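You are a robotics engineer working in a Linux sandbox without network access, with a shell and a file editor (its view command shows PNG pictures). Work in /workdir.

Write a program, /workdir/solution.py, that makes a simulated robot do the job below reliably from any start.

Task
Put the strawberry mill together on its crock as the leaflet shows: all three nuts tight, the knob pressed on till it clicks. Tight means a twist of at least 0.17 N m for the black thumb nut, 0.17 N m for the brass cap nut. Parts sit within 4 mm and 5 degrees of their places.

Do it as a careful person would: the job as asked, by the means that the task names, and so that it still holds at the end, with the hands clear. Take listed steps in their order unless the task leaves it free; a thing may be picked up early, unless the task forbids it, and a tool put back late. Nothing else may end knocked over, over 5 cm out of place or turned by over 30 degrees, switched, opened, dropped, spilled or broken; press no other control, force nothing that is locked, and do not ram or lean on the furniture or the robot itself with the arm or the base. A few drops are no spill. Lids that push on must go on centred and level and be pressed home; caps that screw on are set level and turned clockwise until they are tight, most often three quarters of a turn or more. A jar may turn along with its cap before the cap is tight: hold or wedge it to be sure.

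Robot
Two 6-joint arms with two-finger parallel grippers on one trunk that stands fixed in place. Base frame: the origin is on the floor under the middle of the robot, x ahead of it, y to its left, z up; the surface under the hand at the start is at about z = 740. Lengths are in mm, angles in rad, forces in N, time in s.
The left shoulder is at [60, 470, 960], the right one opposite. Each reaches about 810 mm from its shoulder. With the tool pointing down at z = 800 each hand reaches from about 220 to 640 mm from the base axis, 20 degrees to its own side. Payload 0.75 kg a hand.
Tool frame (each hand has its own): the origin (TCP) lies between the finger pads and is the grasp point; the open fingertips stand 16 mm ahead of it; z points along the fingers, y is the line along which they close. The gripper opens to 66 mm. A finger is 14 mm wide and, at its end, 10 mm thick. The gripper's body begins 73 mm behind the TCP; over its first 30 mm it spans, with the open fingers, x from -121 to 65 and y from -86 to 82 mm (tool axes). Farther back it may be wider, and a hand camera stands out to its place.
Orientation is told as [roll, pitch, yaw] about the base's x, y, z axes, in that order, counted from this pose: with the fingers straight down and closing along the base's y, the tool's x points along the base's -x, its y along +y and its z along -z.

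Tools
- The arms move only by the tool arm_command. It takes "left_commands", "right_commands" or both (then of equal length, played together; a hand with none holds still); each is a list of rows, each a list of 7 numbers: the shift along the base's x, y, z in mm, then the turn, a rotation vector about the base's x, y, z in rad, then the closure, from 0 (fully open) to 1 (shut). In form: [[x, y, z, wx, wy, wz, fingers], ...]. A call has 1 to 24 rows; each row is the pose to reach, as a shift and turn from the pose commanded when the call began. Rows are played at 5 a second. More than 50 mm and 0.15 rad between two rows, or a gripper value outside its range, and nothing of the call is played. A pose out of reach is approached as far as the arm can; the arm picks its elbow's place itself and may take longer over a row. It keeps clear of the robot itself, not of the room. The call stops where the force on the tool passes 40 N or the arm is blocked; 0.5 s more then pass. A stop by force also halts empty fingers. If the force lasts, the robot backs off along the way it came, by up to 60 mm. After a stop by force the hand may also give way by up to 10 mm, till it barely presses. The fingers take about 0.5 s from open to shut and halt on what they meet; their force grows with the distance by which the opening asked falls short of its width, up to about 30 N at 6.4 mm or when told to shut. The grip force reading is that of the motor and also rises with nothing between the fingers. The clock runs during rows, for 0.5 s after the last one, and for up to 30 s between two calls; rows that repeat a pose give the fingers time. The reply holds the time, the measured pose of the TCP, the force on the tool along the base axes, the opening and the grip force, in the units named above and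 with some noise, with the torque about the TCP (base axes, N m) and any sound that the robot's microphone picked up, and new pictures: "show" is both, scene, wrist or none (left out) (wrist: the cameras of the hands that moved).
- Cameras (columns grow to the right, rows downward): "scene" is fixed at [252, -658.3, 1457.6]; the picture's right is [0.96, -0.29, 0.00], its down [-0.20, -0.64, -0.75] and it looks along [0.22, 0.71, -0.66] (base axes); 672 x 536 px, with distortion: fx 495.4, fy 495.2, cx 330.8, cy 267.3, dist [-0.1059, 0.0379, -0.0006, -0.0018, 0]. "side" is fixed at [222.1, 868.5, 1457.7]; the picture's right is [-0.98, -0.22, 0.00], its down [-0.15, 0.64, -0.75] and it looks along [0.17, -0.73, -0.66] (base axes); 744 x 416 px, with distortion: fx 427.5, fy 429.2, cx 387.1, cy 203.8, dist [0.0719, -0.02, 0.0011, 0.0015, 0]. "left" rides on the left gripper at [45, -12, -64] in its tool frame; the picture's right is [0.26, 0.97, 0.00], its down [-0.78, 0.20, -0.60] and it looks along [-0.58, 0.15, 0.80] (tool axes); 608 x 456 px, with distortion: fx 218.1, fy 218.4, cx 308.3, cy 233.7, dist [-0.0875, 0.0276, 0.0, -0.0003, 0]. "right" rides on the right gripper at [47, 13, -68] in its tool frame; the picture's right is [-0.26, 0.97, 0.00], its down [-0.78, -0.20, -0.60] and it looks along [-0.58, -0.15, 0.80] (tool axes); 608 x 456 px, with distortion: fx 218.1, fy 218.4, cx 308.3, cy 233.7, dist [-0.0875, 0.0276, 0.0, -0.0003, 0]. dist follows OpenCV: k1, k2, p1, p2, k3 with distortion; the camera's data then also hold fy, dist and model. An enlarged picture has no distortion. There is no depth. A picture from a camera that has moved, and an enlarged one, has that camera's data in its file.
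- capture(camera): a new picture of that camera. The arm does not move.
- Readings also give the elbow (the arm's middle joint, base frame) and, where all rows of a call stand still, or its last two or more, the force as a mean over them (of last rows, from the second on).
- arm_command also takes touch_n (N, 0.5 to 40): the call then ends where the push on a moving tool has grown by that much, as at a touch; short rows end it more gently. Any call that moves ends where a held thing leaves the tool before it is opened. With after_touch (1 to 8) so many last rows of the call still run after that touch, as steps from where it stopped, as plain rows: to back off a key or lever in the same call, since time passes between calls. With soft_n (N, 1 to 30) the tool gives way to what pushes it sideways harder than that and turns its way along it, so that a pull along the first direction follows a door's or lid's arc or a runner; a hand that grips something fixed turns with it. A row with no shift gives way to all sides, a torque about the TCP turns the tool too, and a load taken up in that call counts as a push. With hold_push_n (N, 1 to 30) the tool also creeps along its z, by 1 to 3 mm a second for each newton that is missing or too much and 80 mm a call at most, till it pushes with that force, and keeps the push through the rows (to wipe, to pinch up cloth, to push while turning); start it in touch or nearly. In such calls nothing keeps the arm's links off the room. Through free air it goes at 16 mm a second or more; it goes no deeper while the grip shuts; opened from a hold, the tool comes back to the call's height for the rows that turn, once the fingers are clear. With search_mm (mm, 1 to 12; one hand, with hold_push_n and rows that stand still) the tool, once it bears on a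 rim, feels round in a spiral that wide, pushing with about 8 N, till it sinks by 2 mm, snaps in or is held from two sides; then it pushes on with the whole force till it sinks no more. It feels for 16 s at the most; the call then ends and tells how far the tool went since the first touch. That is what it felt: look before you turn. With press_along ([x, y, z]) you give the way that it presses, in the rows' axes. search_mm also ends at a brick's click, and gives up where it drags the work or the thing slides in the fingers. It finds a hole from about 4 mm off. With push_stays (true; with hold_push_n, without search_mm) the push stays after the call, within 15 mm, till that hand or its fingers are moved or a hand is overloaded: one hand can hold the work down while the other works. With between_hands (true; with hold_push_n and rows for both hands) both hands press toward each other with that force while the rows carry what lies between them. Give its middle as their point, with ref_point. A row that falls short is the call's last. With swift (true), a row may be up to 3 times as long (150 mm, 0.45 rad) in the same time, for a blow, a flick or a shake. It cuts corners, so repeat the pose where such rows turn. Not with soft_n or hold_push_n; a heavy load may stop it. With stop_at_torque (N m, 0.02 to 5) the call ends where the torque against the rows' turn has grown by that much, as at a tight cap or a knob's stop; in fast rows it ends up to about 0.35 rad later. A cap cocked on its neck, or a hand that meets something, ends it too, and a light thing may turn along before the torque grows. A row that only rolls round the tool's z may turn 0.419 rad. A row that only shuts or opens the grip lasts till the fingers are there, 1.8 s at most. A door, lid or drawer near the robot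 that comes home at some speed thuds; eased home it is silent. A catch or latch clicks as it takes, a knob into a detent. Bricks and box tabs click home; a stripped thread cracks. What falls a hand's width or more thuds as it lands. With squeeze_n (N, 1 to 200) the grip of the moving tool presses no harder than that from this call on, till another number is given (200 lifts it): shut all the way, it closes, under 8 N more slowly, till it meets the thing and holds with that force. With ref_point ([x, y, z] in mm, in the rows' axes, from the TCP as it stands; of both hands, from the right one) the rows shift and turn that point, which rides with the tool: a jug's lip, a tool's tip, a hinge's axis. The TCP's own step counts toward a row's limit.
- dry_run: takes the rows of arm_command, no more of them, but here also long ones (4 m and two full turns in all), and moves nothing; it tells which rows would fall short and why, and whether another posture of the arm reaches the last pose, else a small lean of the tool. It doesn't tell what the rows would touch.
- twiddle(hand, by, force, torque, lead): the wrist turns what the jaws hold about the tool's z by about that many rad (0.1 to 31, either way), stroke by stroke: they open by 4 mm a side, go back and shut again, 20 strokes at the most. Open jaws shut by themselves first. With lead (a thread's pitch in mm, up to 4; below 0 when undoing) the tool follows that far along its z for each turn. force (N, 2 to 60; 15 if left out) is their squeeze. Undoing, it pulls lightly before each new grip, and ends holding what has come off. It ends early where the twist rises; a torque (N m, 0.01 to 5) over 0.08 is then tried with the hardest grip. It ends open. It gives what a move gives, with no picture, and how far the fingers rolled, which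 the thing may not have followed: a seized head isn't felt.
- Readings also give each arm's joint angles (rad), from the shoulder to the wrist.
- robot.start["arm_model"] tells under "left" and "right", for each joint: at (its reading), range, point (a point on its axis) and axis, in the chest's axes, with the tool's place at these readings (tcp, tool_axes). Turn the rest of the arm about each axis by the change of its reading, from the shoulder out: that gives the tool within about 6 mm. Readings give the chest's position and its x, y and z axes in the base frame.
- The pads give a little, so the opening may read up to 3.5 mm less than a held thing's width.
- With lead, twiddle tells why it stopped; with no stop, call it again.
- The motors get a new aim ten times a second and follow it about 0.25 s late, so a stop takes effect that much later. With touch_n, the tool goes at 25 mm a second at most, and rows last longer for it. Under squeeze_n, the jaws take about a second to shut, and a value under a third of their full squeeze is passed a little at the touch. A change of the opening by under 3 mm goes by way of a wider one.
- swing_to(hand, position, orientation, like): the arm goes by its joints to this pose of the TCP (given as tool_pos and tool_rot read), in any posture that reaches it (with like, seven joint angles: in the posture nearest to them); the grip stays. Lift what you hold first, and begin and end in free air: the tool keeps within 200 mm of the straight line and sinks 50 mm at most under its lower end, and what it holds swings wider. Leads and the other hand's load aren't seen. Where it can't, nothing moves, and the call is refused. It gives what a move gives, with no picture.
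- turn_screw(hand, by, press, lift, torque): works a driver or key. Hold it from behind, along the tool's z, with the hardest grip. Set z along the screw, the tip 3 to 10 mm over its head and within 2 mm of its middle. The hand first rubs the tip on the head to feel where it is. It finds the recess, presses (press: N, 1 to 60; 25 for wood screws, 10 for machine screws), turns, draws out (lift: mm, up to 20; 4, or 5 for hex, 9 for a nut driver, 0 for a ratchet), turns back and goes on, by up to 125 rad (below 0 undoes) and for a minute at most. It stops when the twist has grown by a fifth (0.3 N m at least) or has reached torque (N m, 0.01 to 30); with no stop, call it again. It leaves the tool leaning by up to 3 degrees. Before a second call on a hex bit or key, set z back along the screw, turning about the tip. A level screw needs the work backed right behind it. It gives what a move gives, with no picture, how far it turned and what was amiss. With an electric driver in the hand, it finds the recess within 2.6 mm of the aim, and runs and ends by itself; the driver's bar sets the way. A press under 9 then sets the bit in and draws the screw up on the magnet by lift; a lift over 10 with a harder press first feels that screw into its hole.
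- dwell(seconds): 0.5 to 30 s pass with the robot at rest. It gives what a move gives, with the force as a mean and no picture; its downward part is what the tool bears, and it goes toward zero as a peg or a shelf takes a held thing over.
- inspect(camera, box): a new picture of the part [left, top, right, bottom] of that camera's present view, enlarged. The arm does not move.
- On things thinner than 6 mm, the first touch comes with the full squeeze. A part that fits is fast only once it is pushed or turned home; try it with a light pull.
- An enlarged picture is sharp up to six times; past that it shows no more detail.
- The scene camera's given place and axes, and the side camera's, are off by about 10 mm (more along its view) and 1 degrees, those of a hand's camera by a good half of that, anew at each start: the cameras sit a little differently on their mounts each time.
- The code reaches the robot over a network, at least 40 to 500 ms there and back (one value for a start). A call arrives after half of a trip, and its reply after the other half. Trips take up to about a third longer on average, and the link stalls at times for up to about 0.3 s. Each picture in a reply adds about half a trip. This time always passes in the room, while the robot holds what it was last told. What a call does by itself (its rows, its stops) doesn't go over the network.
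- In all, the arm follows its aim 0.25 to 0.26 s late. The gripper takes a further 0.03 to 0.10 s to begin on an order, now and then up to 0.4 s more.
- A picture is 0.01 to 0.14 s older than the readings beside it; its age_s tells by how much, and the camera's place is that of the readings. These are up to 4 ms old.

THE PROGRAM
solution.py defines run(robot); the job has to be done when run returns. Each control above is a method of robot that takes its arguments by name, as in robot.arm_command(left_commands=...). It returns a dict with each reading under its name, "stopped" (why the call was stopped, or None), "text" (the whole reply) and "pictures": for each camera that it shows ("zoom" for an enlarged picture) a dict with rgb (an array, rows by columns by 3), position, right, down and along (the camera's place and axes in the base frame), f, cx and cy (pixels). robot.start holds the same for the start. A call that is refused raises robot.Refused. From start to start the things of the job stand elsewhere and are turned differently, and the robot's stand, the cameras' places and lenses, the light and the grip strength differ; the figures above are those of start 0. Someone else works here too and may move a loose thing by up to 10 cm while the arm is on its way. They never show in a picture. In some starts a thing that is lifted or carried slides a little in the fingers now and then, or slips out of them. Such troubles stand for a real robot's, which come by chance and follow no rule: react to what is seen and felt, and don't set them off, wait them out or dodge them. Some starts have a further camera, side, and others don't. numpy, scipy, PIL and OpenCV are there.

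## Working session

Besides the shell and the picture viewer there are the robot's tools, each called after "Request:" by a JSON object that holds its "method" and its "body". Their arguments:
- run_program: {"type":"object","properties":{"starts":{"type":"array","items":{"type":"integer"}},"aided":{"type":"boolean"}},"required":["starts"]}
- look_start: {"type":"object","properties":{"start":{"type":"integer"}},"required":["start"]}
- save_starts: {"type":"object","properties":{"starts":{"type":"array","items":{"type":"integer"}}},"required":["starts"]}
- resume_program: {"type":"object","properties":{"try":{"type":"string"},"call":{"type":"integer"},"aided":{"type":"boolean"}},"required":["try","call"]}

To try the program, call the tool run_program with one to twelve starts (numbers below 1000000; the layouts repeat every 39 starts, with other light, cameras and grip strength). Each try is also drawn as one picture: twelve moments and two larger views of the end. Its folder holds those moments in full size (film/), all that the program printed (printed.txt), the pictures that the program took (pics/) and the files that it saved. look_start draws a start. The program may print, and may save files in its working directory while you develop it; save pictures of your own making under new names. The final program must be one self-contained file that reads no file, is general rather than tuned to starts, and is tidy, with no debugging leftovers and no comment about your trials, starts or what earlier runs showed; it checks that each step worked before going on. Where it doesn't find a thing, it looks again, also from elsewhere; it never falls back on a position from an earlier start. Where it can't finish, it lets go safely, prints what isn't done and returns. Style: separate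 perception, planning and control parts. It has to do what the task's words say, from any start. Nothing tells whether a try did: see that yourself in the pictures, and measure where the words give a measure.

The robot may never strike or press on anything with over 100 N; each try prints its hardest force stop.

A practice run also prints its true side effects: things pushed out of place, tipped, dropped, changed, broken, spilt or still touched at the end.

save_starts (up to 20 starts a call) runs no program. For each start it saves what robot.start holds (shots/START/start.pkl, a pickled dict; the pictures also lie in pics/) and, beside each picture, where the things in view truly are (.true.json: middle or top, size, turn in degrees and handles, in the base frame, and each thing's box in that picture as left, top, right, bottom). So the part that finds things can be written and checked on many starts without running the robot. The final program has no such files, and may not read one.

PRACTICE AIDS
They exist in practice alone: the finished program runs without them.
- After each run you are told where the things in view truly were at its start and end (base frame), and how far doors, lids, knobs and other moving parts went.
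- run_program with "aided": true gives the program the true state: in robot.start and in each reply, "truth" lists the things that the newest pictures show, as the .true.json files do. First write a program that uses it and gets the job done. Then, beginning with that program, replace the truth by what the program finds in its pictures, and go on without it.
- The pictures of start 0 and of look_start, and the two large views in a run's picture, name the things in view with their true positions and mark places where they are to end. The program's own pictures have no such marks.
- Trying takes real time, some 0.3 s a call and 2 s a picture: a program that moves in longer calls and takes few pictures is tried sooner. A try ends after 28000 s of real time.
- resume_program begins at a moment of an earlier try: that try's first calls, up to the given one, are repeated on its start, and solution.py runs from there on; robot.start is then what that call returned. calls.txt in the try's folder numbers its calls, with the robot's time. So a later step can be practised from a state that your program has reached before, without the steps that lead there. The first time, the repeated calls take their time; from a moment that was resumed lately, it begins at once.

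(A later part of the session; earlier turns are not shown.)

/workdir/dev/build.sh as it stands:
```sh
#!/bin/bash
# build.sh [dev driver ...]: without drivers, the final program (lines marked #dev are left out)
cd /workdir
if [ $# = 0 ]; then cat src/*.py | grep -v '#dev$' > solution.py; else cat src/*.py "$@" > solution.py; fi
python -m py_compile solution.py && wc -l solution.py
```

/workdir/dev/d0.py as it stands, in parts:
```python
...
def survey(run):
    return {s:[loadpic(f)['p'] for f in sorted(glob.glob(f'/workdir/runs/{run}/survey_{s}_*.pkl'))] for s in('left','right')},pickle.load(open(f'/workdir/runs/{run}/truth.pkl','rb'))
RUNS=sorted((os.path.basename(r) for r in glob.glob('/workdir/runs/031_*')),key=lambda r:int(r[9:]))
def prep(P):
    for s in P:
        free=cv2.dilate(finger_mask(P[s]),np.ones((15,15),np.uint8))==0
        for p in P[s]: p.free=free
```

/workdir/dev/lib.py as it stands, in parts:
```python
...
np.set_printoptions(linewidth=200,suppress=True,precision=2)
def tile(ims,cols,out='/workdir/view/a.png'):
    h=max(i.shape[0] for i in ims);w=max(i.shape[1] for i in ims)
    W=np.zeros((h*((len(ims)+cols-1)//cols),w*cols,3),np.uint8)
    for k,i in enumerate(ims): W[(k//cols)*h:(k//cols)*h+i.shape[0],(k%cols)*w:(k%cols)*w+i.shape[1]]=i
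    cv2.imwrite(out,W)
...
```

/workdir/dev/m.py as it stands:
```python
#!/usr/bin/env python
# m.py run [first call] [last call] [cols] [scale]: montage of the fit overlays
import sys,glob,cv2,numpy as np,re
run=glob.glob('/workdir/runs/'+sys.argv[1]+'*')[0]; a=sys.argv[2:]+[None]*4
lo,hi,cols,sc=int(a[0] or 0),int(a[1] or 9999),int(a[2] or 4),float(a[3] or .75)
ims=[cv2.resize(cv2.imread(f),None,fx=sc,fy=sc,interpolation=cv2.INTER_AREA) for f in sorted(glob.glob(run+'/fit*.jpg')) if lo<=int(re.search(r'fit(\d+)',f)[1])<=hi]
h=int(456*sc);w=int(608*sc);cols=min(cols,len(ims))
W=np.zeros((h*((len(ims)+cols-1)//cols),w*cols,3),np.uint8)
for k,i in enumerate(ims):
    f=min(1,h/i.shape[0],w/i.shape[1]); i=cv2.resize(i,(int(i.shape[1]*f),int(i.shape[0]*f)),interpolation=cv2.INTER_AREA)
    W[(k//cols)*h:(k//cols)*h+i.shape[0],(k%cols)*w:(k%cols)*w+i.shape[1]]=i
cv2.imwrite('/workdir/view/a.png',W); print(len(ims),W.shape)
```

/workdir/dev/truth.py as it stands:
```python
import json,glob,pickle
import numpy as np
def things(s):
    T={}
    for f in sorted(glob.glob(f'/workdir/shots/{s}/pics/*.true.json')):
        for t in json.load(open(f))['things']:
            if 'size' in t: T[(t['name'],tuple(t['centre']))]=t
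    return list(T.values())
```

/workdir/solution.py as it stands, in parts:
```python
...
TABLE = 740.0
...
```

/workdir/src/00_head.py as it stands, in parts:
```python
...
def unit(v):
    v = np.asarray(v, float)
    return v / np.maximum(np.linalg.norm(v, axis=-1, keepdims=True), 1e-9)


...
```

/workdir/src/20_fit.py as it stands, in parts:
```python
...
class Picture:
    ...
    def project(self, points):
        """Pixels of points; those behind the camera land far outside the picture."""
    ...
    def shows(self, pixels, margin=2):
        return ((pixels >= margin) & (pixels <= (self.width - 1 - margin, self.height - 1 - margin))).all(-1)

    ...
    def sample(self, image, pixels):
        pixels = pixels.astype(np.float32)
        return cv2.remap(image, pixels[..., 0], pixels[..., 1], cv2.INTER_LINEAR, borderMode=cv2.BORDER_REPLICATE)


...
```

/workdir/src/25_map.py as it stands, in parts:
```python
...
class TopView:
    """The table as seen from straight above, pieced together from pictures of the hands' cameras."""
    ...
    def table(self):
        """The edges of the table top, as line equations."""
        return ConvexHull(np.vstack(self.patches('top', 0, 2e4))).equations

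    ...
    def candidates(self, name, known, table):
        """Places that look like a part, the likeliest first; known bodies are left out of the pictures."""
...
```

```bash
cd /workdir; cat dev/harness.py dev/help.py dev/e16.py dev/d0.py dev/d1.py dev/off.py
```

```text
import pickle, traceback, os, sys, time
np.set_printoptions(linewidth=200,suppress=True,precision=2)
NAMES={'stoneware crock':'crock','mill hopper':'hopper','sieve disc':'sieve','mill paddle':'paddle','red bridge bar':'bar','mill crank':'crank','black thumb nut':'nut','brass cap nut':'cap','red crank knob':'knob','yellow hopper tray':'left tray','yellow crank tray':'right tray','mill leaflet':'leaflet'}
SIX=np.array([1,1,1,57.3,57.3,57.3])
def true_frame(t):
    F=standing(t['centre'][0],t['centre'][1],t['foot_top_z'][0],t['yaw']*DEG)
    if 'tray' in t['name']: return F@standing(0,0,0,np.pi/2)
    if 'leaflet' in t['name']: return F@standing(0,0,0,np.pi/2)@pose([-96,0,0])
    return F@pose([-26.7,0,0]) if t['name']=='mill crank' else F
LOG=open('log.txt','w')
def log(*a): print(f'[{REC.count()}]',*[(round(x,2) if isinstance(x,float) else x) for x in a],file=LOG,flush=True)
class Recorder:
    def __init__(s,robot,offset=0):
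        s._r=robot; s.start=robot.start; s.Refused=robot.Refused; s.log=[('start',{},s._strip(robot.start))]; s.offset=offset; s.truth=robot.start.get('truth',[])
    def count(s): return s.offset+len(s.log)-1
    def _strip(s,r):
        r=dict(r); r['pictures']={k:{a:b for a,b in p.items() if a!='rgb'} for k,p in r.get('pictures',{}).items()}
        return r
    def __getattr__(s,name):
        def f(**k):
            r=getattr(s._r,name)(**k); s.log.append((name,k,s._strip(r)))
            if r.get('truth'): s.truth=r['truth']
            if r.get('stopped'): log('STOPPED',name,r['stopped'])
            for l in r['text'].split('\n'):
                if 'sound' in l or 'heard' in l: log('SOUND',l)
            return r
        return f
    def save(s): pickle.dump(s.log,open('rec.pkl','wb'))
def overlay(pic,bodies=(),blockers=(),text=''):
    im=(255*(pic.rgb[:,:,::-1]/255.)**0.75).astype(np.uint8)
    if len(bodies):
        P=visible_edges(pic,bodies,blockers,300)[:,:3]
        for u,v in np.round(pic.project(P)).astype(int): im[min(v,im.shape[0]-1),max(u-1,0):u+1]=(0,255,0)
    cv2.putText(im,text,(3,14),0,.5,(0,0,0),3); cv2.putText(im,text,(3,14),0,.5,(255,255,255),1)
    return im
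def shape_name(shape):
    return next((n for n,s in SHAPES.items() if s is shape),None) or ('finger',next(k for k,s in FINGERS.items() if s is shape))
_locate=locate
def locate(picture,bodies,blockers,doubt,**k):
    t=time.process_time(); fit=_locate(picture,bodies,blockers,doubt,**k); names='+'.join(shape_name(b.shape) for b in bodies)
    d=difference(np.eye(4),fit.move,bodies[0].middle)*SIX
    log('locate',names,fit.score,fit.count,d.round(1),time.process_time()-t)
    tag=f'fit{REC.count():04d}_{names}'
    while os.path.exists(tag+'.jpg'): tag+='_'
    cv2.imwrite(tag+'.jpg',overlay(picture,[b.moved(fit.move) for b in bodies],blockers,f'{REC.count()} {names} {fit.score:.2f} {fit.count}'),[1,92])
    pickle.dump(dict(pic={k:v for k,v in vars(picture).items() if k not in('_tones','rgb')},png=cv2.imencode('.png',picture.rgb)[1].tobytes(),bodies=[(shape_name(b.shape),b.frame) for b in bodies],blockers=[(shape_name(b.shape),b.frame) for b in blockers],doubt=vars(doubt),move=fit.move,score=fit.score),open(tag+'.pkl','wb'))
    return fit
def snapshot(job,tag):
    plain=lambda o,skip:{k:v for k,v in vars(o).items() if k not in skip}
    pickle.dump(dict(call=REC.count(),start=FIRST,readings={k:v for k,v in job.link.readings.items() if k!='pictures'},
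        job=plain(job,('link','left','right','arms','world','planner')),
        world=plain(job.world,('things',)),things={n:b.frame for n,b in job.world.things.items()},
        arms=[(plain(a,('link','chain','calibration','lens','friction')),plain(a.calibration,('chain',))) for a in job.arms],friction=[vars(a.friction) for a in job.arms]),open(f'ck_{tag}.pkl','wb'))
    log('checkpoint',tag)
def begin(robot,cls,resume=None):
    global REC,FIRST
    if resume is None:
        REC=Recorder(robot); FIRST={k:v for k,v in robot.start.items() if k!='pictures'}; FIRST['pictures']={k:{**p,'rgb':np.zeros_like(p['rgb'][:,:,:1])} for k,p in robot.start['pictures'].items() if k in('left','right')}
        return cls(REC)
    ck=pickle.load(open(f'/workdir/runs/{resume[0]}/ck_{resume[1]}.pkl','rb')); FIRST=ck['start']
    REC=Recorder(robot,ck['call']); now=robot.start; REC.start=FIRST; job=cls(REC)
    job.link.readings.update(ck['readings']); job.link.readings.update(now)
    vars(job).update(ck['job']); vars(job.world).update(ck['world'])
    for n,F in ck['things'].items(): job.world.put(n,F)
    for a,(d,c) in zip(job.arms,ck['arms']): vars(a).update(d); vars(a.calibration).update(c); a.take_readings()
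    for a,f in zip(job.arms,ck.get('friction',())): vars(a.friction).update(f)
    return job
def truths(name=None):
    return [(NAMES[t['name']],t['centre'],t.get('yaw'),t.get('tilt'),t.get('foot_top_z')) for t in REC.truth if t['name'] in NAMES and (name is None or NAMES[t['name']] in name)]
def side_shot(camera='scene',point=None,half=60):
    """a zoomed picture from a fixed camera, for the developer's eyes"""
    d=json.load(open(f'/workdir/start0/pics/000_{camera}.json')); d['rgb']=np.zeros((9,9,3)); px=Picture(d).project(np.array(point,float))
    r=REC.inspect(camera=camera,box=[int(px[0]-half),int(px[1]-half*.75),int(px[0]+half),int(px[1]+half*.75)])
    cv2.imwrite(f'fit{REC.count():04d}_{camera}.jpg',overlay(Picture(r['pictures']['zoom']),text=str(REC.count())))
def err(A,seat):
    F=A.tool@A.grip; return (difference(seat,F,seat[:3,3])*SIX).round(1)
MOVES=open('moves.txt','w'); _follow=Arm.follow
def follow(self,waypoints,**k):
    q=self.joints; l=self.friction.lead.copy(); r=_follow(self,waypoints,**k); f=lambda v:' '.join(f'{x*1000:6.1f}' for x in v)
    print(REC.count(),self.side[0],'F' if k.get('free',True) else 'c',len(waypoints),'want',f(waypoints[-1]-q),'| miss',f(self.joints-waypoints[-1]),'| lead',f(self.friction.lead),'| band',f(self.friction.band),file=MOVES,flush=True); return r
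Arm.follow=follow
import json
def run(robot):
    try: main(robot)
    except Exception: print(traceback.format_exc()[-700:]); log(traceback.format_exc())
    finally: REC.save()

SEATS={'hopper':('crock',pose((0,0,60))),'sieve':('hopper',pose((0,0,3))),'paddle':('sieve',pose((0,0,3))),'bar':('hopper',pose((0,0,48.6))),
 'nut':('hopper',pose((86.2,0,54.6))),'second nut':('hopper',pose((-86.2,0,54.6))),'crank':('paddle',standing(0,0,52,0)),'cap':('paddle',pose((0,0,59.6))),'knob':('crank',pose((54.3,0,7.6)))}
def goals_for(job,name):
    base,rel=SEATS[name]; F=job.world.frame(base)@rel
    n=2 if name in('hopper','bar') else 6 if name=='crank' else 24
    return [F@standing(0,0,0,k*2*np.pi/n) for k in range(n)]
def mill_look(job,A,mill,doubt):
    W=job.world; held=[Body(SHAPES[A.held],A.tool@A.grip)] if A.held else []
    fit=job.sight(A,[W.things[n] for n in mill],doubt,held+[W.things[n] for n in job.mill if n not in mill])
    for n in mill: W.put(n,fit.move@W.frame(n))
    return fit.move
def fetch(job,name,rise,upright=False,goals=None):
    W=job.world; goals=goals or goals_for(job,name)
    while True:
        t=time.process_time(); T=job.planner.transfer(name,W.frame(name),goals,rise,upright,2.0)
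        direct=T is not None
        if not direct: T=job.planner.relay(name,goals,rise,upright)
        g,pick,place,goal,A=T.grasp,T.pick,T.place,T.goal,T.arm
        log('plan',name,direct,A.side,T.cost,g.lean/DEG,pick.opening,place.opening,time.process_time()-t,goal[:3,3],yaw_of(goal)/DEG)
        try: job.pick(name,g,pick)
        except Setback as e:
            if 'where it was' not in str(e): raise
            REC.capture(camera='scene'); c=[true_frame(t) for t in REC.truth if NAMES.get(t['name'])==name.split()[-1] and 'size' in t]
            c=[F for F in c if all(norm(F[:3,3]-b.frame[:3,3])>15 for b in W.others(name))]; log('refind',[F[:3,3] for F in c]); W.put(name,c[0]); continue
        if direct: break
        job.set_down(T); log(truths(name.split()[-1]),W.frame(name)[:3,3])
    job.travel(A,shifted(goal,rise*UP)@inverse(A.grip))
    job.check_grip(A,Doubt(4,3,5*DEG,5*DEG))
    goal=mill_look(job,A,job.mill,Doubt(8,5,1*DEG,2*DEG))@goal
    job.goal,job.opening=goal,place.opening
    return A,goal,place
def brief(r): return [l for l in r['text'].split('\n') if not l.startswith(('left_','right_','chest','time'))]
def raw(A,**k):
    r=A.link.call('arm_command',**{f'{A.side}_commands':[[0,0,0,0,0,0,A.closure]]*k.pop('n',3)},**k); A.take_readings(); A.friction.forget()
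    log('raw',k,brief(r)); return r
def approach(job,A,goal,h,target):
    A.settle(shifted(goal,(h+4)*UP)@inverse(A.grip),A.grip[:3,3],1); log(err(A,goal))
    job.check_grip(A,Doubt(3,2,2*DEG,2*DEG)); goal=mill_look(job,A,target,Doubt(4,3,1*DEG,2*DEG))@goal
    A.settle(shifted(goal,h*UP)@inverse(A.grip),A.grip[:3,3],0.5); log(err(A,goal)); job.goal=goal
    return goal
STATIONS=((300,0,-10),(530,15,0),(530,42,0),(400,45,-10),(300,22,-10))
def save_pic(p,tag,**k):
    pickle.dump(dict(pic={a:v for a,v in vars(p).items() if a not in('_tones','rgb')},png=cv2.imencode('.png',p.rgb)[1].tobytes(),**k),open(tag+'.pkl','wb'))
def main(robot):
    job=begin(robot,Workshop); W=job.world; TR={}
    def note():
        for t in REC.truth:
            if t['name'] in NAMES and 'size' in t and 'yaw' in t:
                n=NAMES[t['name']]
                if n=='nut' and 'nut' in TR and norm(np.subtract(TR['nut']['centre'],t['centre']))>20: n='second nut'
                TR[n]=t; 
                if n not in('crock','hopper','bar') or n not in W.things: W.put(n,true_frame(t))
    note(); S=[]; H=dict(crock=740,hopper=744,bar=756); pics={}
    for A in job.arms: job.park(A)
    for A in job.arms:
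        sg=1 if A.side=='right' else -1; pics[A.side]=[]
        for r,az,lean in STATIONS:
            az=sg*az*DEG; job.travel(A,pose(np.r_[(A.shoulder+r*heading(az))[:2],1010],pointing(az,lean*DEG))); pics[A.side].append(A.photograph()); note()
        log(find_mount(A.calibration,pics[A.side],A.gap),A.calibration.errors[12:18])
        for p in pics[A.side]: p.raw=A.calibration.tool(p.joints)@A.calibration.mount
        anchor='hopper' if sg<0 else 'bar'; n=0
        for name,dist,lean,sway,roll in((anchor,190,0,0,0),(anchor,150,30,0,0),(anchor,130,15,15,80),(anchor,130,15,-15,-80),(anchor,120,15,0,150),('crock',150,10,0,0),('crock',110,25,0,-sg*70)):
            G=job.planner.viewpoint(A,W.things[name].middle,dist,lean*DEG,sway*DEG,roll*DEG)
            if G is None: log('no view',name,lean,sway,roll); continue
            job.travel(A,G)
            if n in(0,5): p=A.photograph(); save_pic(p,f'first_{A.side}_{name}',tool=A.tool,gap=A.gap)
            fit=job.sight(A,[W.things[name]],Doubt(45,20,7*DEG,9*DEG) if n<3 else Doubt(20,10,3*DEG,4*DEG)); n+=1; note()
            if fit.score<.3: continue
            s=Sighting(A.calibration,fit.picture,name,fit.move@W.frame(name),fit); S.append(s)
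            for k,F in adjust(S,H).items(): W.put(k,F)
        job.park(A)
    log('misfits',[round(s.misfit) for s in S])
    for n in H: log(n,difference(true_frame(TR[n]),W.frame(n),W.frame(n)[:3,3])*SIX)
    for A in job.arms:
        for k,p in enumerate(pics[A.side]):
            p.frame=A.calibration.tool(p.joints)@A.calibration.mount; save_pic(p,f'survey_{A.side}_{k}')
    snapshot(job,'cal'); pickle.dump(TR,open('truth.pkl','wb'))
    for A in job.arms:
        for n in('sieve','paddle','crank','knob','cap','nut','second nut'):
            if n not in TR: log('no truth',n); continue
            P=np.array(TR[n]['centre'])
            if min(job.arms,key=lambda a:norm(P-a.shoulder)) is not A: continue
            G=job.planner.viewpoint(A,P,130,0)
            if G is None: log('no view',n); continue
            job.travel(A,G); r=60 if n in('sieve','paddle','crank') else 35
            p=A.photograph(P+np.vstack([np.eye(3),-np.eye(3)])*r); note(); save_pic(p,f'near_{n}',tool=A.tool,gap=A.gap,truth=TR[n])
        job.park(A)
    print('time',job.link.readings['time'],'misfits',[round(s.misfit) for s in S])
exec(open('/workdir/dev/worlds.py').read())
def loadpic(f):
    d=pickle.load(open(f,'rb')); p=Picture.__new__(Picture); vars(p).update(d['pic']); p._tones={}
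    p.rgb=cv2.imdecode(np.frombuffer(d['png'],np.uint8),1); d['p']=p; return d
def survey(run):
    return {s:[loadpic(f)['p'] for f in sorted(glob.glob(f'/workdir/runs/{run}/survey_{s}_*.pkl'))] for s in('left','right')},pickle.load(open(f'/workdir/runs/{run}/truth.pkl','rb'))
RUNS=sorted((os.path.basename(r) for r in glob.glob('/workdir/runs/031_*')),key=lambda r:int(r[9:]))
def prep(P):
    for s in P:
        free=cv2.dilate(finger_mask(P[s]),np.ones((15,15),np.uint8))==0
        for p in P[s]: p.free=free
exec(open('/workdir/dev/d0.py').read()); import io
for run in RUNS:
    P,T=survey(run); prep(P); job=offline(run+'/..' and run,'cal') if 0 else None
    ck=pickle.load(open(f'/workdir/runs/{run}/ck_cal.pkl','rb')); t=time.process_time()
    # world shift between calibrated frame and truth
    A=np.array([true_frame(T[n])[:2,3] for n in('crock','hopper','bar')]); B=np.array([ck['things'][n][:2,3] for n in('crock','hopper','bar')])
    U,_,Vt=np.linalg.svd((B-B.mean(0)).T@(A-A.mean(0))); R2=U@Vt; M=pose(np.r_[B.mean(0)-R2@A.mean(0),0],about_z(np.arctan2(R2[1,0],R2[0,0])))
    tf=lambda n:M@true_frame(T[n]); out=[]
    # uncalibrated anchors
    for s,names in(('left',('hopper','crock')),('right',('bar','crock'))):
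        Q=[copy.copy(p) for p in P[s]]
        for q in Q: q.frame=q.raw
        V=TopView(Q); tb=V.table()
        for n in names:
            LOG=io.StringIO(); c=V.candidates(n,[],tb); e=[norm(x[:2]-tf(n)[:2,3]) for x in c]; k=int(np.argmin(e)) if e else -1
            out.append(f'{n[:3]}#{k}:{min(e+[999]):.0f} {LOG.getvalue().split(" ",1)[1].strip()}')
    print(run,' '.join(out)); out=[]
    V=TopView(P['left']+P['right']); tb=V.table(); known=[Body(SHAPES[n],ck['things'][n]) for n in('crock','hopper','bar')]
    for n,F in V.trays().items(): out.append(f'{n[0]}t {(difference(tf(n),F,F[:3,3])*SIX)[[0,1,5]].round(1)}' if n in T else n)
    F=V.leaflet(known); out.append(f'leaf {(difference(tf("leaflet"),F,F[:3,3])*SIX)[[0,1,5]].round()}' if 'leaflet' in T else str(F[:2,3])); known.append(Body(SHAPES['leaflet'],F))
    xs=np.arange(150,600.); ins=lambda y:xs[np.min(-np.c_[xs,xs*0+y]@tb[:,:2].T-tb[:,2],1)>0][0]; out.append(f'front {ins(-200)-tf("right tray")[0,3]:.0f} {ins(400)-tf("right tray")[0,3]:.0f}')
    print('    ',' '.join(out)); out=[]
    for n in('sieve','paddle','knob','cap','nut','second nut','crank'):
        LOG=io.StringIO(); c=V.candidates(n,known,tb); cen=lambda n:carry(M,T[n]['centre'])[:2]
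        if 'nut' in n:
            left=[m for m in('nut','second nut') if all(norm(b.frame[:2,3]-cen(m))>5 for b in known)]; n=min(left,key=lambda m:norm(cen(m)-c[0][:2]))
        e=[norm(x[:2]-cen(n)) for x in c]; k=int(np.argmin(e)) if e else -1; r=LOG.getvalue(); r=r[r.index('['):].strip()
        out.append(f'{n[-3:]}#{k}:{min(e+[999]):.0f} {r}'); known.append(Body(SHAPES[n],tf(n)))
    print('    ',' '.join(out),round(time.process_time()-t))
# offline: load a checkpoint without a robot
import os,glob; os.makedirs('/tmp/off',exist_ok=True); os.chdir('/tmp/off')
exec(open('/workdir/dev/lib.py').read()); exec(open('/workdir/dev/harness.py').read()); exec(open('/workdir/dev/help.py').read())
def offline(run,tag,cls=None):
    run=os.path.basename(glob.glob(f'/workdir/runs/{run}*')[0])
    class R: start={}; Refused=RuntimeError
    return begin(R,cls or Workshop,(run,tag))
```

```bash
cd /workdir; for f in e1 e10 e13 e12 e14 e15; do echo "#### $f"; cat dev/$f.py; done; cat dev/worlds.py; cat dev/v.sh
```

```text
#### e1


def truth_world(job):
    nuts=0
    for t in json.load(open('/workdir/shots/0/pics/000_scene.true.json'))['things']+[dict(name='mill leaflet',centre=[779,7,873],yaw=-91,foot_top_z=[740,1005],size=1)]:
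        if t['name'] in NAMES and 'size' in t:
            n=NAMES[t['name']]
            if n=='nut': n=['nut','second nut'][nuts]; nuts+=1
            job.world.put(n,true_frame(t))
def calibrate(job):
    W=job.world; S=[]; H=dict(crock=740,hopper=744,bar=756); first={n:W.frame(n) for n in H}
    for A in job.arms: job.park(A)
    for A in job.arms:
        sg=1 if A.side=='right' else -1; pics=[]
        for r,az,lean in((420,3,10),(560,8,20),(420,30,10),(580,38,22),(430,55,10)):
            az=sg*az*DEG; job.travel(A,pose(np.r_[(A.shoulder+r*heading(az))[:2],1010],pointing(az,lean*DEG))); pics.append(A.photograph())
        log(find_mount(A.calibration,pics,A.gap),A.calibration.errors[12:18])
        anchor='hopper' if sg<0 else 'bar'; n=0
        for name,dist,lean,sway,roll in((anchor,170,10,0,0),(anchor,150,30,0,0),(anchor,130,15,15,80),(anchor,130,15,-15,-80),(anchor,110,15,0,150),('crock',130,15,0,0),('crock',110,25,0,-sg*70)):
            G=job.planner.viewpoint(A,W.things[name].middle,dist,lean*DEG,sway*DEG,roll*DEG)
            if G is None: log('no view',name,lean,sway,roll); continue
            job.travel(A,G); log('arrive',(difference(A.tool,G,G[:3,3])*SIX).round(1))
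            fit=job.sight(A,[W.things[name]],Doubt(45,20,7*DEG,9*DEG) if n<3 else Doubt(20,10,3*DEG,4*DEG)); n+=1
            s=Sighting(A.calibration,fit.picture,name,fit.move@W.frame(name),fit); S.append(s)
            for k,F in adjust(S,H).items(): W.put(k,F)
        job.park(A)
    log('misfits',[round(s.misfit) for s in S])
    for n in H: log(n,difference(first[n],W.frame(n),first[n][:3,3])*SIX)
def main(robot):
    job=begin(robot,Workshop); truth_world(job); calibrate(job); snapshot(job,'cal')
    W=job.world; A=job.left
    best=min(((job.planner.station(A,'crock',W.frame('crock'),g),g) for g in grasps_of('crock')),key=lambda x:x[0].cost+x[1].cost if x[0] else 1e9)
    st,g=best; log(st.cost,st.opening,g.lean/DEG,st.tool)
    A.set_gap(st.opening); job.travel(A,st.above); log('arrive',(difference(A.tool,st.above,st.above[:3,3])*SIX).round(1))
    fit=job.sight(A,[W.things['crock']],Doubt(10,5,1.5*DEG,3*DEG)); F=fit.move@W.frame('crock'); G=F@g.tool
    A.glide(G,step=20); log('glide',(difference(A.tool,G,G[:3,3])*SIX).round(1)); log(A.settle(G,within=1)); log('settle',(difference(A.tool,G,G[:3,3])*SIX).round(1))
    A.set_gap(0); log('gap',A.gap,A.reading('finger_force'),A.reading('contact_force')); snapshot(job,'grip')
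    side_shot('side',F[:3,3]+[0,0,90],50)
    T0=A.tool
    for dz in(3,6,10,14,18):
        A.send([A.calibration.joints_for(shifted(T0,dz*UP),A.joints)-A.calibration.joints_for(T0,A.joints)-(A.calibration.joints_for(shifted(T0,(dz-3)*UP),A.joints)-A.calibration.joints_for(T0,A.joints))],free=False) if 0 else None
    # tow
    goal=standing(440,150,F[2,3],yaw_of(F)-20*DEG)@inverse(F)@T0
    way=difference(T0,goal,T0[:3,3])
    for k in range(1,7):
        G=move_about(T0[:3,3],way*k/6)@T0
        q=A.calibration.joints_for(G,A.joints); A.send([q-A.joints],free=False,step=10)
        log(k,(difference(A.tool,G,G[:3,3])*SIX).round(1),'lead',A.lead*1000,A.reading('contact_force'),A.gap)
    for k in range(3):
        q=A.calibration.joints_for(G,A.joints); A.send([q-A.joints],free=False,step=10)
        log(k,(difference(A.tool,G,G[:3,3])*SIX).round(1),'lead',A.lead*1000,A.reading('contact_force'),A.gap)
    side_shot('side',[440,150,830],50); log(truths('crock'))
    A.ease(); log('eased',(difference(A.tool,G,G[:3,3])*SIX).round(1),A.lead*1000)
    A.set_gap(62); log('open',(difference(A.tool,G,G[:3,3])*SIX).round(1),A.lead*1000)
    W.put('crock',G@inverse(T0)@F); A.glide(A.tool@pose([0,0,-50]),step=20)
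    fit=job.sight(A,[W.things['crock']],Doubt(20,5,1.5*DEG,12*DEG)); F=fit.move@W.frame('crock'); W.put('crock',standing(*F[:2,3],740,yaw_of(F))); log(F,truths('crock'))
    job.park(A); snapshot(job,'towed')
#### e10
def stud_shape():
    s=Shape(0.25); s.pin(2.9,0,8.2,0.9); return s
SHAPES['stud']=stud_shape()
def main(robot):
    job=begin(robot,Workshop,('024_start0','on')); W=job.world; A=job.left; goal=job.goal
    def state(s):
        F=carry(A.tool,(0,0,16))
        log(s,(F-goal[:3,3]).round(1),'tilt',(A.tool[:2,2]/DEG).round(1),'F',A.reading('contact_force').round(0),'Tz',A.reading('ft_torque')[2],A.gap,'roll',A.joints[5],'lead',(A.friction.lead*1000).round(0))
    def roll_to(q,**k):
        change=np.zeros(6); change[5]=q-A.joints[5]-A.friction.lead[5]; return A.send([change],free=False,**k)
    def look(nut):
        fit=job.sight(A,[Body(SHAPES['nut'],nut)],Doubt(5,3,1*DEG)); nut=levelled('nut',fit.move@nut)
        log('nut',(nut[:3,3]-goal[:3,3]).round(1),[(t[0],t[1],t[2],t[4][0]) for t in truths(['nut','crock']) if t[4][1]>800]); return nut,fit.score
    nut=A.tool@A.grip; A.held=None
    for k in range(7):
        tight=False; snapshot(job,f'stroke{k}')
        while A.joints[5]>-2.7:
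            roll_to(max(A.joints[5]-(5.6 if k<1 else 0.7),-2.8)); state('roll')
            if A.friction.lead[5]<-0.028: tight=True; break
        if tight:
            look(nut)
            for j in range(5): roll_to(A.joints[5]+A.friction.lead[5]-0.03); state('more')
        A.ease(); A.set_gap(40); state('open'); nut,score=look(nut)
        if tight or score<.3: break
        def over(h):
            R=turn_between(A.tool[:3,2],-UP)@A.tool[:3,:3]; return pose(nut[:3,3]+(h+16)*UP,R)
        A.glide(over(9)); roll_to(2.8); state('back'); nut,score=look(nut)
        if score<.3: break
        A.settle(over(6.5),within=.6,height=1.5); state('settled')
        A.set_gap(0); state('shut')
        if A.gap<20: break
    snapshot(job,'tight'); side_shot('side',goal[:3,3],30)
#### e13
def main(robot):
    job=begin(robot,Workshop,('027_start0','crank_down')); W=job.world; A=job.left
    job.release(A,job.opening); log(truths(['crank','paddle'])); mill_look(job,A,['crank'],Doubt(4,3,2*DEG,5*DEG)); job.mill.append('crank')
    log('rel',difference(np.eye(4),inverse(W.frame('paddle'))@W.frame('crank'),np.array([0,0,52]))*SIX,truths(['crank','paddle']))
    A,goal,place=fetch(job,'cap',42,True)
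    def state(s):
        F=carry(A.tool,(0,0,16))
        log(s,(F-goal[:3,3]).round(1),'tilt',(A.tool[:2,2]/DEG).round(1),'F',A.reading('contact_force').round(0),'Tz',A.reading('ft_torque')[2],A.gap,'roll',A.joints[5],'lead',(A.friction.lead*1000).round(0))
    def look(nut):
        fit=job.sight(A,[Body(SHAPES['cap'],nut)],Doubt(5,3,1*DEG)); nut=levelled('cap',fit.move@nut)
        log('cap',(nut[:3,3]-goal[:3,3]).round(1),[(t[0],t[2],t[3],t[4][0]) for t in truths(['cap','crank','sieve','crock'])]); return nut,fit.score
    g=job.fix_on(A,Body(SHAPES['thread'],levelled('cap',goal)),(-0.3,2.8)); log('fix',g[:3,3]-goal[:3,3],g[:3,3]); job.check_grip(A,Doubt(3,2,2*DEG,2*DEG))
    goal=standing(*g[:3,3],yaw_of(A.tool@A.grip)); job.goal=goal
    A.settle(shifted(goal,11*UP)@inverse(A.grip),A.grip[:3,3],.3); job.check_grip(A,Doubt(3,2,2*DEG,2*DEG)); A.settle(shifted(goal,11*UP)@inverse(A.grip),A.grip[:3,3],.3)
    h=job.lower(A,goal,3,step=4); nut,_=look(A.tool@A.grip); snapshot(job,'cap_on')
    if h>7: return
    A.held=None
    for k,press in enumerate((3,0,6,6,10,10,10,10,15,20)):
        snapshot(job,f'stroke{k}')
        if k and press: A.follow([A.joints],force=-press*UP,free=False,step=8)
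        state(f'pressed {press}')
        ok=A.roll_to(-2.8,stop_at_torque=0.25); state('rolled')
        A.ease(); A.set_gap(38); state('open')
        def over(h):
            R=turn_between(A.tool[:3,2],-UP)@A.tool[:3,:3]; return pose(nut[:3,3]+(h+16)*UP,R)
        A.glide(over(8)); A.roll_to(2.8); state('back'); nut,score=look(nut)
        if score<.3 or not ok: break
        A.settle(over(6),within=1,height=1.5)
        A.set_gap(0); state('shut')
        if A.gap<18: break
    snapshot(job,'end'); side_shot('side',goal[:3,3],30)
#### e12
def main(robot):
    job=begin(robot,Workshop,('021_start0','bar')); W=job.world; W.put('bar',goals_for(job,'bar')[0])
    def state(s): log(s,err(A,goal),A.reading('contact_force').round(0),A.reading('ft_torque')[2],A.gap)
    def look(r=22):
        p=A.photograph(goal[:3,3]+np.array([[r,r,r],[-r,-r,-5],[r,-r,0],[-r,r,0]])); cv2.imwrite(f'fit{REC.count():04d}_x.jpg',overlay(p)); log([(t[0],t[1],t[2],t[3],t[4][0]) for t in truths(['crank','paddle'])]); return p
    A,goal,place=fetch(job,'crank',28)
    log('grip',A.grip,'roll',A.joints[5])
    for h in(19,):
        A.settle(shifted(goal,h*UP)@inverse(A.grip),A.grip[:3,3],1); state('hover'); job.check_grip(A,Doubt(3,2,2*DEG,2*DEG))
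        goal=mill_look(job,A,['paddle'],Doubt(4,2,.4*DEG,10*DEG))@goal; state('hover'); look(14)
    A.settle(shifted(goal,11*UP)@inverse(A.grip),A.grip[:3,3],.3); state('near'); look(14); job.goal=goal
    snapshot(job,'crank_above')
    h=job.lower(A,goal,2,step=4); look(14); side_shot('side',goal[:3,3],30); side_shot('scene',goal[:3,3],30)
    if h>3:
        for a in(8,-8,16,-16,0):
            F=goal@standing(0,0,job.height(A,goal)-1,a*DEG); A.glide(F@inverse(A.grip),step=8,free=False,force=-2*UP); state(f'wiggle {a}'); look(14)
            if job.height(A,goal)<6: break
        h=job.lower(A,goal,3,step=4); look(14)
    snapshot(job,'crank_down')
#### e14
def main(robot):
    job=begin(robot,Workshop,('028_start0','end')); W=job.world; A=job.left; B=job.right; goal=job.goal
    W.put('cap',goal); job.mill.append('cap')
    def state(s,A=A):
        log(s,A.side,(carry(A.tool,(0,0,16))-goal[:3,3]).round(1),'F',A.reading('contact_force').round(0),'T',A.reading('ft_torque'),A.gap,'q',A.joints,'lead',(A.friction.lead*1000).round(0))
    def tr(): log([(t[0],t[1],t[2],t[3],t[4][0]) for t in truths(['cap','crank','crock'])])
    def over(h): return pose(W.frame('cap')[:3,3]+(h+16)*UP,turn_between(A.tool[:3,2],-UP)@A.tool[:3,:3])
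    def look():
        P=W.frame('paddle'); W.put('crank',P@pose((0,0,52))@standing(0,0,0,yaw_of(inverse(P)@W.frame('crank'))))
        p=A.photograph(goal[:3,3]+np.array([[70,70,20],[-70,-70,0],[70,-70,0],[-70,70,0]]))
        best=None
        for yaw in np.arange(0,360,5)*DEG:
            F=standing(*W.frame('crank')[:3,3],yaw)
            f=refine([(p,fingers_at(A.tool,A.gap)+[W.things['cap']])],[Body(SHAPES['crank'],F)],F[:3,3],loosely(2,1*DEG,4*DEG),4,0.3,limit=150)
            if best is None or f.score>best[0].score: best=(f,F)
        f,F=best; F=f.move@F; log('crank',f.score,f.count,F[:3,3],yaw_of(F)/DEG); tr(); W.put('crank',standing(*F[:3,3],yaw_of(F)))
        cv2.imwrite(f'fit{REC.count():04d}_crank.jpg',overlay(p,[W.things['crank']]))
    want=bearing(B.shoulder-goal[:3,3]); need=(46*DEG-want)%(2*np.pi); log('want',want/DEG,need)
    A.roll_to(A.joints[5]-need,stop_at_torque=.25); state('turned'); A.ease(); A.set_gap(38); A.glide(over(8))
    centre=wrap(A.joints[5]+want-bearing(A.tool[:3,0])); log('centre',centre)
    A.roll_to(centre-np.sign(centre)*2.2); look(); A.roll_to(centre); snapshot(job,'aimed')
    g=Grasp((52,0,5.5),np.pi,80*DEG,18.4,6); T=W.frame('crank')@g.tool
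    far=shifted(T@pose((0,0,-100)),40*UP); qf=B.calibration.joints_for(far); log('far',qf,B.calibration.joints_for(T))
    B.set_gap(50); q=B.joints.copy(); q[3]=0; q[4]=-0.4; t=REC.log[-1][2]['time']; log(B.swing(q),brief(REC.log[-1][2]),REC.log[-1][2]['time']-t); state('swung',B)
    B.follow([qf]); state('far',B); log((difference(B.tool,far,far[:3,3])*SIX).round(1))
    side_shot('scene',goal[:3,3]+[0,-100,0],130)
    for back,up,doubt in((50,20,Doubt(15,10,3*DEG,4*DEG)),(25,6,Doubt(5,4,1*DEG,2*DEG))):
        G=shifted(W.frame('crank')@g.tool@pose((0,0,-back)),up*UP); B.glide(G); B.settle(G,within=2,height=2); state('hover',B)
        fit=job.sight(B,[W.things[n] for n in job.mill],doubt,fingers_at(A.tool,A.gap))
        F=fit.move@W.frame('crank'); f2=job.sight(B,[Body(SHAPES['crank'],F)],Doubt(5,2,1*DEG,3*DEG),[W.things[n].moved(fit.move) for n in job.mill if n!='crank'])
        if fit.score>.3:
            for n in job.mill: W.put(n,fit.move@W.frame(n))
        total=fit.move if back==50 else fit.move@total
    G=W.frame('crank')@g.tool; B.glide(G,step=10); B.settle(G,within=2,height=1.5); state('at',B); log((difference(B.tool,G,G[:3,3])*SIX).round(1))
    for n in job.mill: W.put(n,inverse(total)@W.frame(n))
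    side_shot('side',goal[:3,3],40); side_shot('scene',goal[:3,3],40); tr()
    B.set_gap(0); state('shut',B); side_shot('scene',goal[:3,3],40); tr(); snapshot(job,'holding')
    for sg in(1,-1):
        r=REC.dry_run(left_commands=[[0,0,0,0,0,sg*0.15*k,A.closure] for k in range(1,22)]); log(sg,r['text'][:600])
    A.roll_to(min(centre+1.75,2.8)); state('back')
    fit=job.sight(A,[W.things['cap']],Doubt(5,3,1*DEG)); W.put('cap',levelled('cap',fit.move@W.frame('cap')))
    A.settle(over(6),within=1,height=1.5); A.set_gap(0); state('shut'); snapshot(job,'both')
    A.roll_to(max(centre-1.75,-2.8),stop_at_torque=.22); state('stop'); state('',B); side_shot('scene',goal[:3,3],40); tr()
    for k in range(10):
        if A.joints[5]<centre-1.75: break
        A.send([np.eye(6)[5]*-0.05],free=False); state('more'); 
    state('',B); side_shot('scene',goal[:3,3],40); tr()
    A.ease(); A.set_gap(38); A.glide(over(12)); B.ease(); B.set_gap(50); state('open',B); side_shot('scene',goal[:3,3],40); tr()
    B.glide(far,step=20); q[4]=-0.4; B.follow([q]); q[4]=1.2; B.swing(q); job.park(B); state('parked',B)
    snapshot(job,'captight')
#### e15
def main(robot):
    job=begin(robot,Workshop,('029_start0','captight')); W=job.world; A=job.left; goal=job.goal
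    def state(s): log(s,err(A,goal) if A.held else (carry(A.tool,(0,0,16))-goal[:3,3]).round(1),'F',A.reading('contact_force').round(0),A.gap,'lead',(A.friction.lead*1000).round(0))
    def tr(): log([(t[0],t[1],t[2],t[3],t[4][0]) for t in truths(['knob','crank','crock','bar'])])
    A.glide(shifted(A.tool,30*UP)); A.roll_to(0); mill_look(job,A,['crank','cap'],Doubt(6,4,1*DEG,6*DEG))
    A,goal,place=fetch(job,'knob',62,True)
    g=job.fix_on(A,Body(SHAPES['crank pin'],levelled('knob',goal)),(-0.3,2.8)); log('fix',g[:3,3]-goal[:3,3],g[:3,3]); job.check_grip(A,Doubt(3,2,2*DEG,2*DEG))
    goal=standing(*g[:3,3],yaw_of(A.tool@A.grip)); job.goal=goal
    A.settle(shifted(goal,22*UP)@inverse(A.grip),A.grip[:3,3],.4); job.check_grip(A,Doubt(3,2,2*DEG,2*DEG)); A.settle(shifted(goal,22*UP)@inverse(A.grip),A.grip[:3,3],.4)
    snapshot(job,'knob_above')
    h=job.lower(A,goal,3,step=4); side_shot('scene',goal[:3,3],30); tr(); snapshot(job,'knob_on')
    if h>15: return
    for f in(6,9,12,15,18,22,26,30):
        G=goal@pose((0,0,job.height(A,goal)))@inverse(A.grip)
        A.glide(G,force=-f*UP,free=False,step=8); state(f'push {f}'); side_shot('scene',goal[:3,3],30); tr()
        if any('click' in l for e in REC.log[-3:] for l in brief(e[2])): log([brief(e[2]) for e in REC.log[-2:-1]]); break
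    A.ease(); state('eased'); job.check_grip(A,Doubt(6,4,3*DEG,2*DEG)); job.release(A,40); side_shot('scene',goal[:3,3],30); tr(); snapshot(job,'end')
exec(open('/workdir/dev/off.py').read()); exec(open('/workdir/dev/truth.py').read())
def true_world(s,W=None):
    W=W or World(); W.things={}; nuts=0; T=things(s)
    for t in T:
        if t['name'] in NAMES:
            n=NAMES[t['name']]
            if n=='nut': n=['nut','second nut'][nuts]; nuts+=1
            W.put(n,true_frame(t))
    return W
#!/bin/bash
# v.sh [run] [cols] [scale] [lo] [hi]: log and montage of a run (default: the latest)
cd /workdir; r=${1:-$(ls runs | tail -1)}; d=$(ls -d runs/$r* | head -1); cut -c1-200 $d/log.txt | tail -${N:-90}; python dev/m.py $(basename $d) ${4:-0} ${5:-9999} ${2:-5} ${3:-.66}
```

View /workdir/start0/pics/000_scene.png

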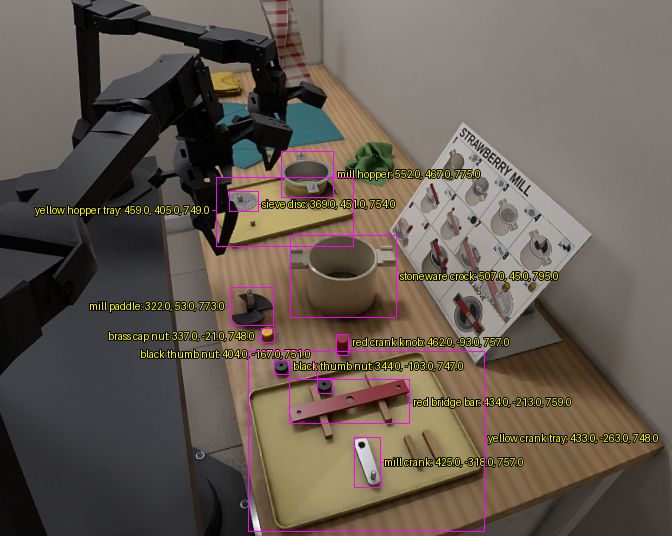

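```bash
cd /workdir; cat dev/lib.py | head -60; dev/build.sh dev/harness.py dev/help.py dev/e16.py; cat > dev/d2.py <<'E'
exec(open('/workdir/dev/d0.py').read()); import io
ims=[]
for run in RUNS[:8]:
    P,T=survey(run); prep(P)
    Q=[copy.copy(p) for p in P['left']]
    for q in Q: q.frame=q.raw
    V=TopView(Q); tb=V.table()
    pts=np.dstack([V.GRID,np.full(V.GRID.shape[:2],TABLE+45)]); tot=np.zeros((*pts.shape[:2],3),np.float32); w=np.zeros(pts.shape[:2],np.float32)
    for p in Q:
        px=p.project(pts); ww=p.shows(px)*p.sample(p.free.astype(np.float32),px)*np.maximum(-unit(pts-p.eye)[...,2],0)**10
        tot+=ww[...,None]*p.sample(p.rgb.astype(np.float32),px); w+=ww
    im=(tot/(w[...,None]+1e-9))[:,:,::-1].astype(np.uint8).copy()
    LOG=io.StringIO(); c=V.candidates('hopper',[],tb)
    for k,x in enumerate(c[:8]):
        u,v=((x[:2]-V.GRID[0,0])/V.CELL).astype(int); cv2.putText(im,str(k),(v-4,u+4),0,.45,(0,255,0),2)
    ins=np.min(-V.GRID@tb[:,:2].T-tb[:,2],axis=-1); im[np.abs(ins)<1.5]=(255,0,255)
    ims.append(im[:,220:])
cv2.imwrite('/workdir/view/a.png',np.vstack([np.hstack(ims[:4]),np.hstack(ims[4:])]))
E
python dev/d2.py
```

```text
import glob,pickle,json,sys,time
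exec(''.join(open(f).read() for f in sorted(glob.glob('/workdir/src/*.py'))))
np.set_printoptions(linewidth=200,suppress=True,precision=2)
def tile(ims,cols,out='/workdir/view/a.png'):
    h=max(i.shape[0] for i in ims);w=max(i.shape[1] for i in ims)
    W=np.zeros((h*((len(ims)+cols-1)//cols),w*cols,3),np.uint8)
    for k,i in enumerate(ims): W[(k//cols)*h:(k//cols)*h+i.shape[0],(k%cols)*w:(k%cols)*w+i.shape[1]]=i
    cv2.imwrite(out,W)
def draw(pic,bodies=(),blockers=(),sc=1,col=(0,255,0),im=None,text=None):
    if im is None:
        im=(255*(pic.rgb[:,:,::-1]/255.)**0.75).astype(np.uint8)
        if sc!=1: im=cv2.resize(im,None,fx=sc,fy=sc,interpolation=cv2.INTER_CUBIC if sc>1 else cv2.INTER_AREA)
    if len(bodies):
        P=visible_edges(pic,bodies,blockers,500)[:,:3]
        for u,v in np.round((pic.project(P)+0.5)*sc-0.5).astype(int): im[min(v,im.shape[0]-1),max(u-1,0):u+1]=col
    if text: cv2.putText(im,text,(3,14),0,.5,(0,0,0),3); cv2.putText(im,text,(3,14),0,.5,(255,255,255),1)
    return im
def unpack(r):
    r=dict(r); r['pictures']={k:{**{a:b for a,b in p.items() if a!='png'},'rgb':cv2.imdecode(np.frombuffer(p['png'],np.uint8),1)} for k,p in r['pictures'].items()}
    return r
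NAMES={'stoneware crock':'crock','mill hopper':'hopper','sieve disc':'sieve','mill paddle':'paddle','red bridge bar':'bar','mill crank':'crank','black thumb nut':'nut','brass cap nut':'cap','red crank knob':'knob','yellow hopper tray':'tray','yellow crank tray':'tray','mill leaflet':'leaflet'}
def true_frame(t):
    F=standing(t['centre'][0],t['centre'][1],t['foot_top_z'][0],t['yaw']*DEG)
    return F@pose([-26.7,0,0]) if t['name']=='mill crank' else F
def load(run):
    """arms, pictures (with .side, .zoom, .gap), truth"""
    log=pickle.load(open(f'/workdir/runs/{run}/rec.pkl','rb'))
    class R: start=unpack(log[0][2])
    link=Link(R); arms={s:Arm(link,s) for s in('left','right')}; pics=[]; T={}
    for n,(name,k,r) in enumerate(log):
        for t in r.get('truth',[]):
            if t['name'] in NAMES: T[(t['name'],tuple(t['centre']))]=t
        if name in('capture','inspect') and k['camera'] in arms:
            rr=unpack(r); setattr(R,name,staticmethod(lambda rr=rr,**_:rr)); p=arms[k['camera']].photograph(np.zeros((2,3)) if name=='inspect' else None)
            p.side=k['camera']; p.zoom=name=='inspect'; p.gap=arms[p.side].gap; p.call=n; pics.append(p)
        else: link.readings.update(r)
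    return arms,pics,[(NAMES[t['name']],true_frame(t),t) for t in T.values()]
def shape_named(n): return FINGERS[n[1]] if isinstance(n,tuple) else SHAPES[n]
def loadfit(f):
    d=pickle.load(open(f,'rb')); p=Picture.__new__(Picture); vars(p).update(d['pic']); p._tones={}
    p.rgb=cv2.imdecode(np.frombuffer(d['png'],np.uint8),1); d['p']=p; d['file']=f
    d['B']=[Body(shape_named(n),F) for n,F in d['bodies']]; d['K']=[Body(shape_named(n),F) for n,F in d['blockers']]; d['D']=Doubt(**d['doubt'])
    return d
def ortho(pic,F,xs,ys,z,sc=8):
    g=np.stack(np.meshgrid(np.arange(xs[0],xs[1],1/sc),np.arange(ys[1],ys[0],-1/sc),[z]),-1)[:,:,0]
    im=pic.sample(pic.rgb,pic.project(carry(F,g)))[:,:,::-1].astype(float); lo,hi=np.percentile(im,(2,99.5)); im=np.clip((im-lo)/(hi-lo)*255,0,255).astype(np.uint8).copy()
    for x in range(int(np.ceil(xs[0]/10))*10,int(xs[1]),10):
        for y in range(int(np.ceil(ys[0]/10))*10,int(ys[1]),10): cv2.circle(im,(int((x-xs[0])*sc),int((ys[1]-y)*sc)),1,(0,0,255),-1)
        cv2.putText(im,str(x),(int((x-xs[0])*sc)-8,10),0,.35,(255,0,0))
    for y in range(int(np.ceil(ys[0]/10))*10,int(ys[1]),10): cv2.putText(im,str(y),(0,int((ys[1]-y)*sc)+3),0,.35,(255,0,0))
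    return im
from scipy.optimize import least_squares
_g=open('/workdir/dev/geo.py').read(); exec(_g[_g.index('def fitparams'):_g.index('def tru(')])
1946 solution.py
```

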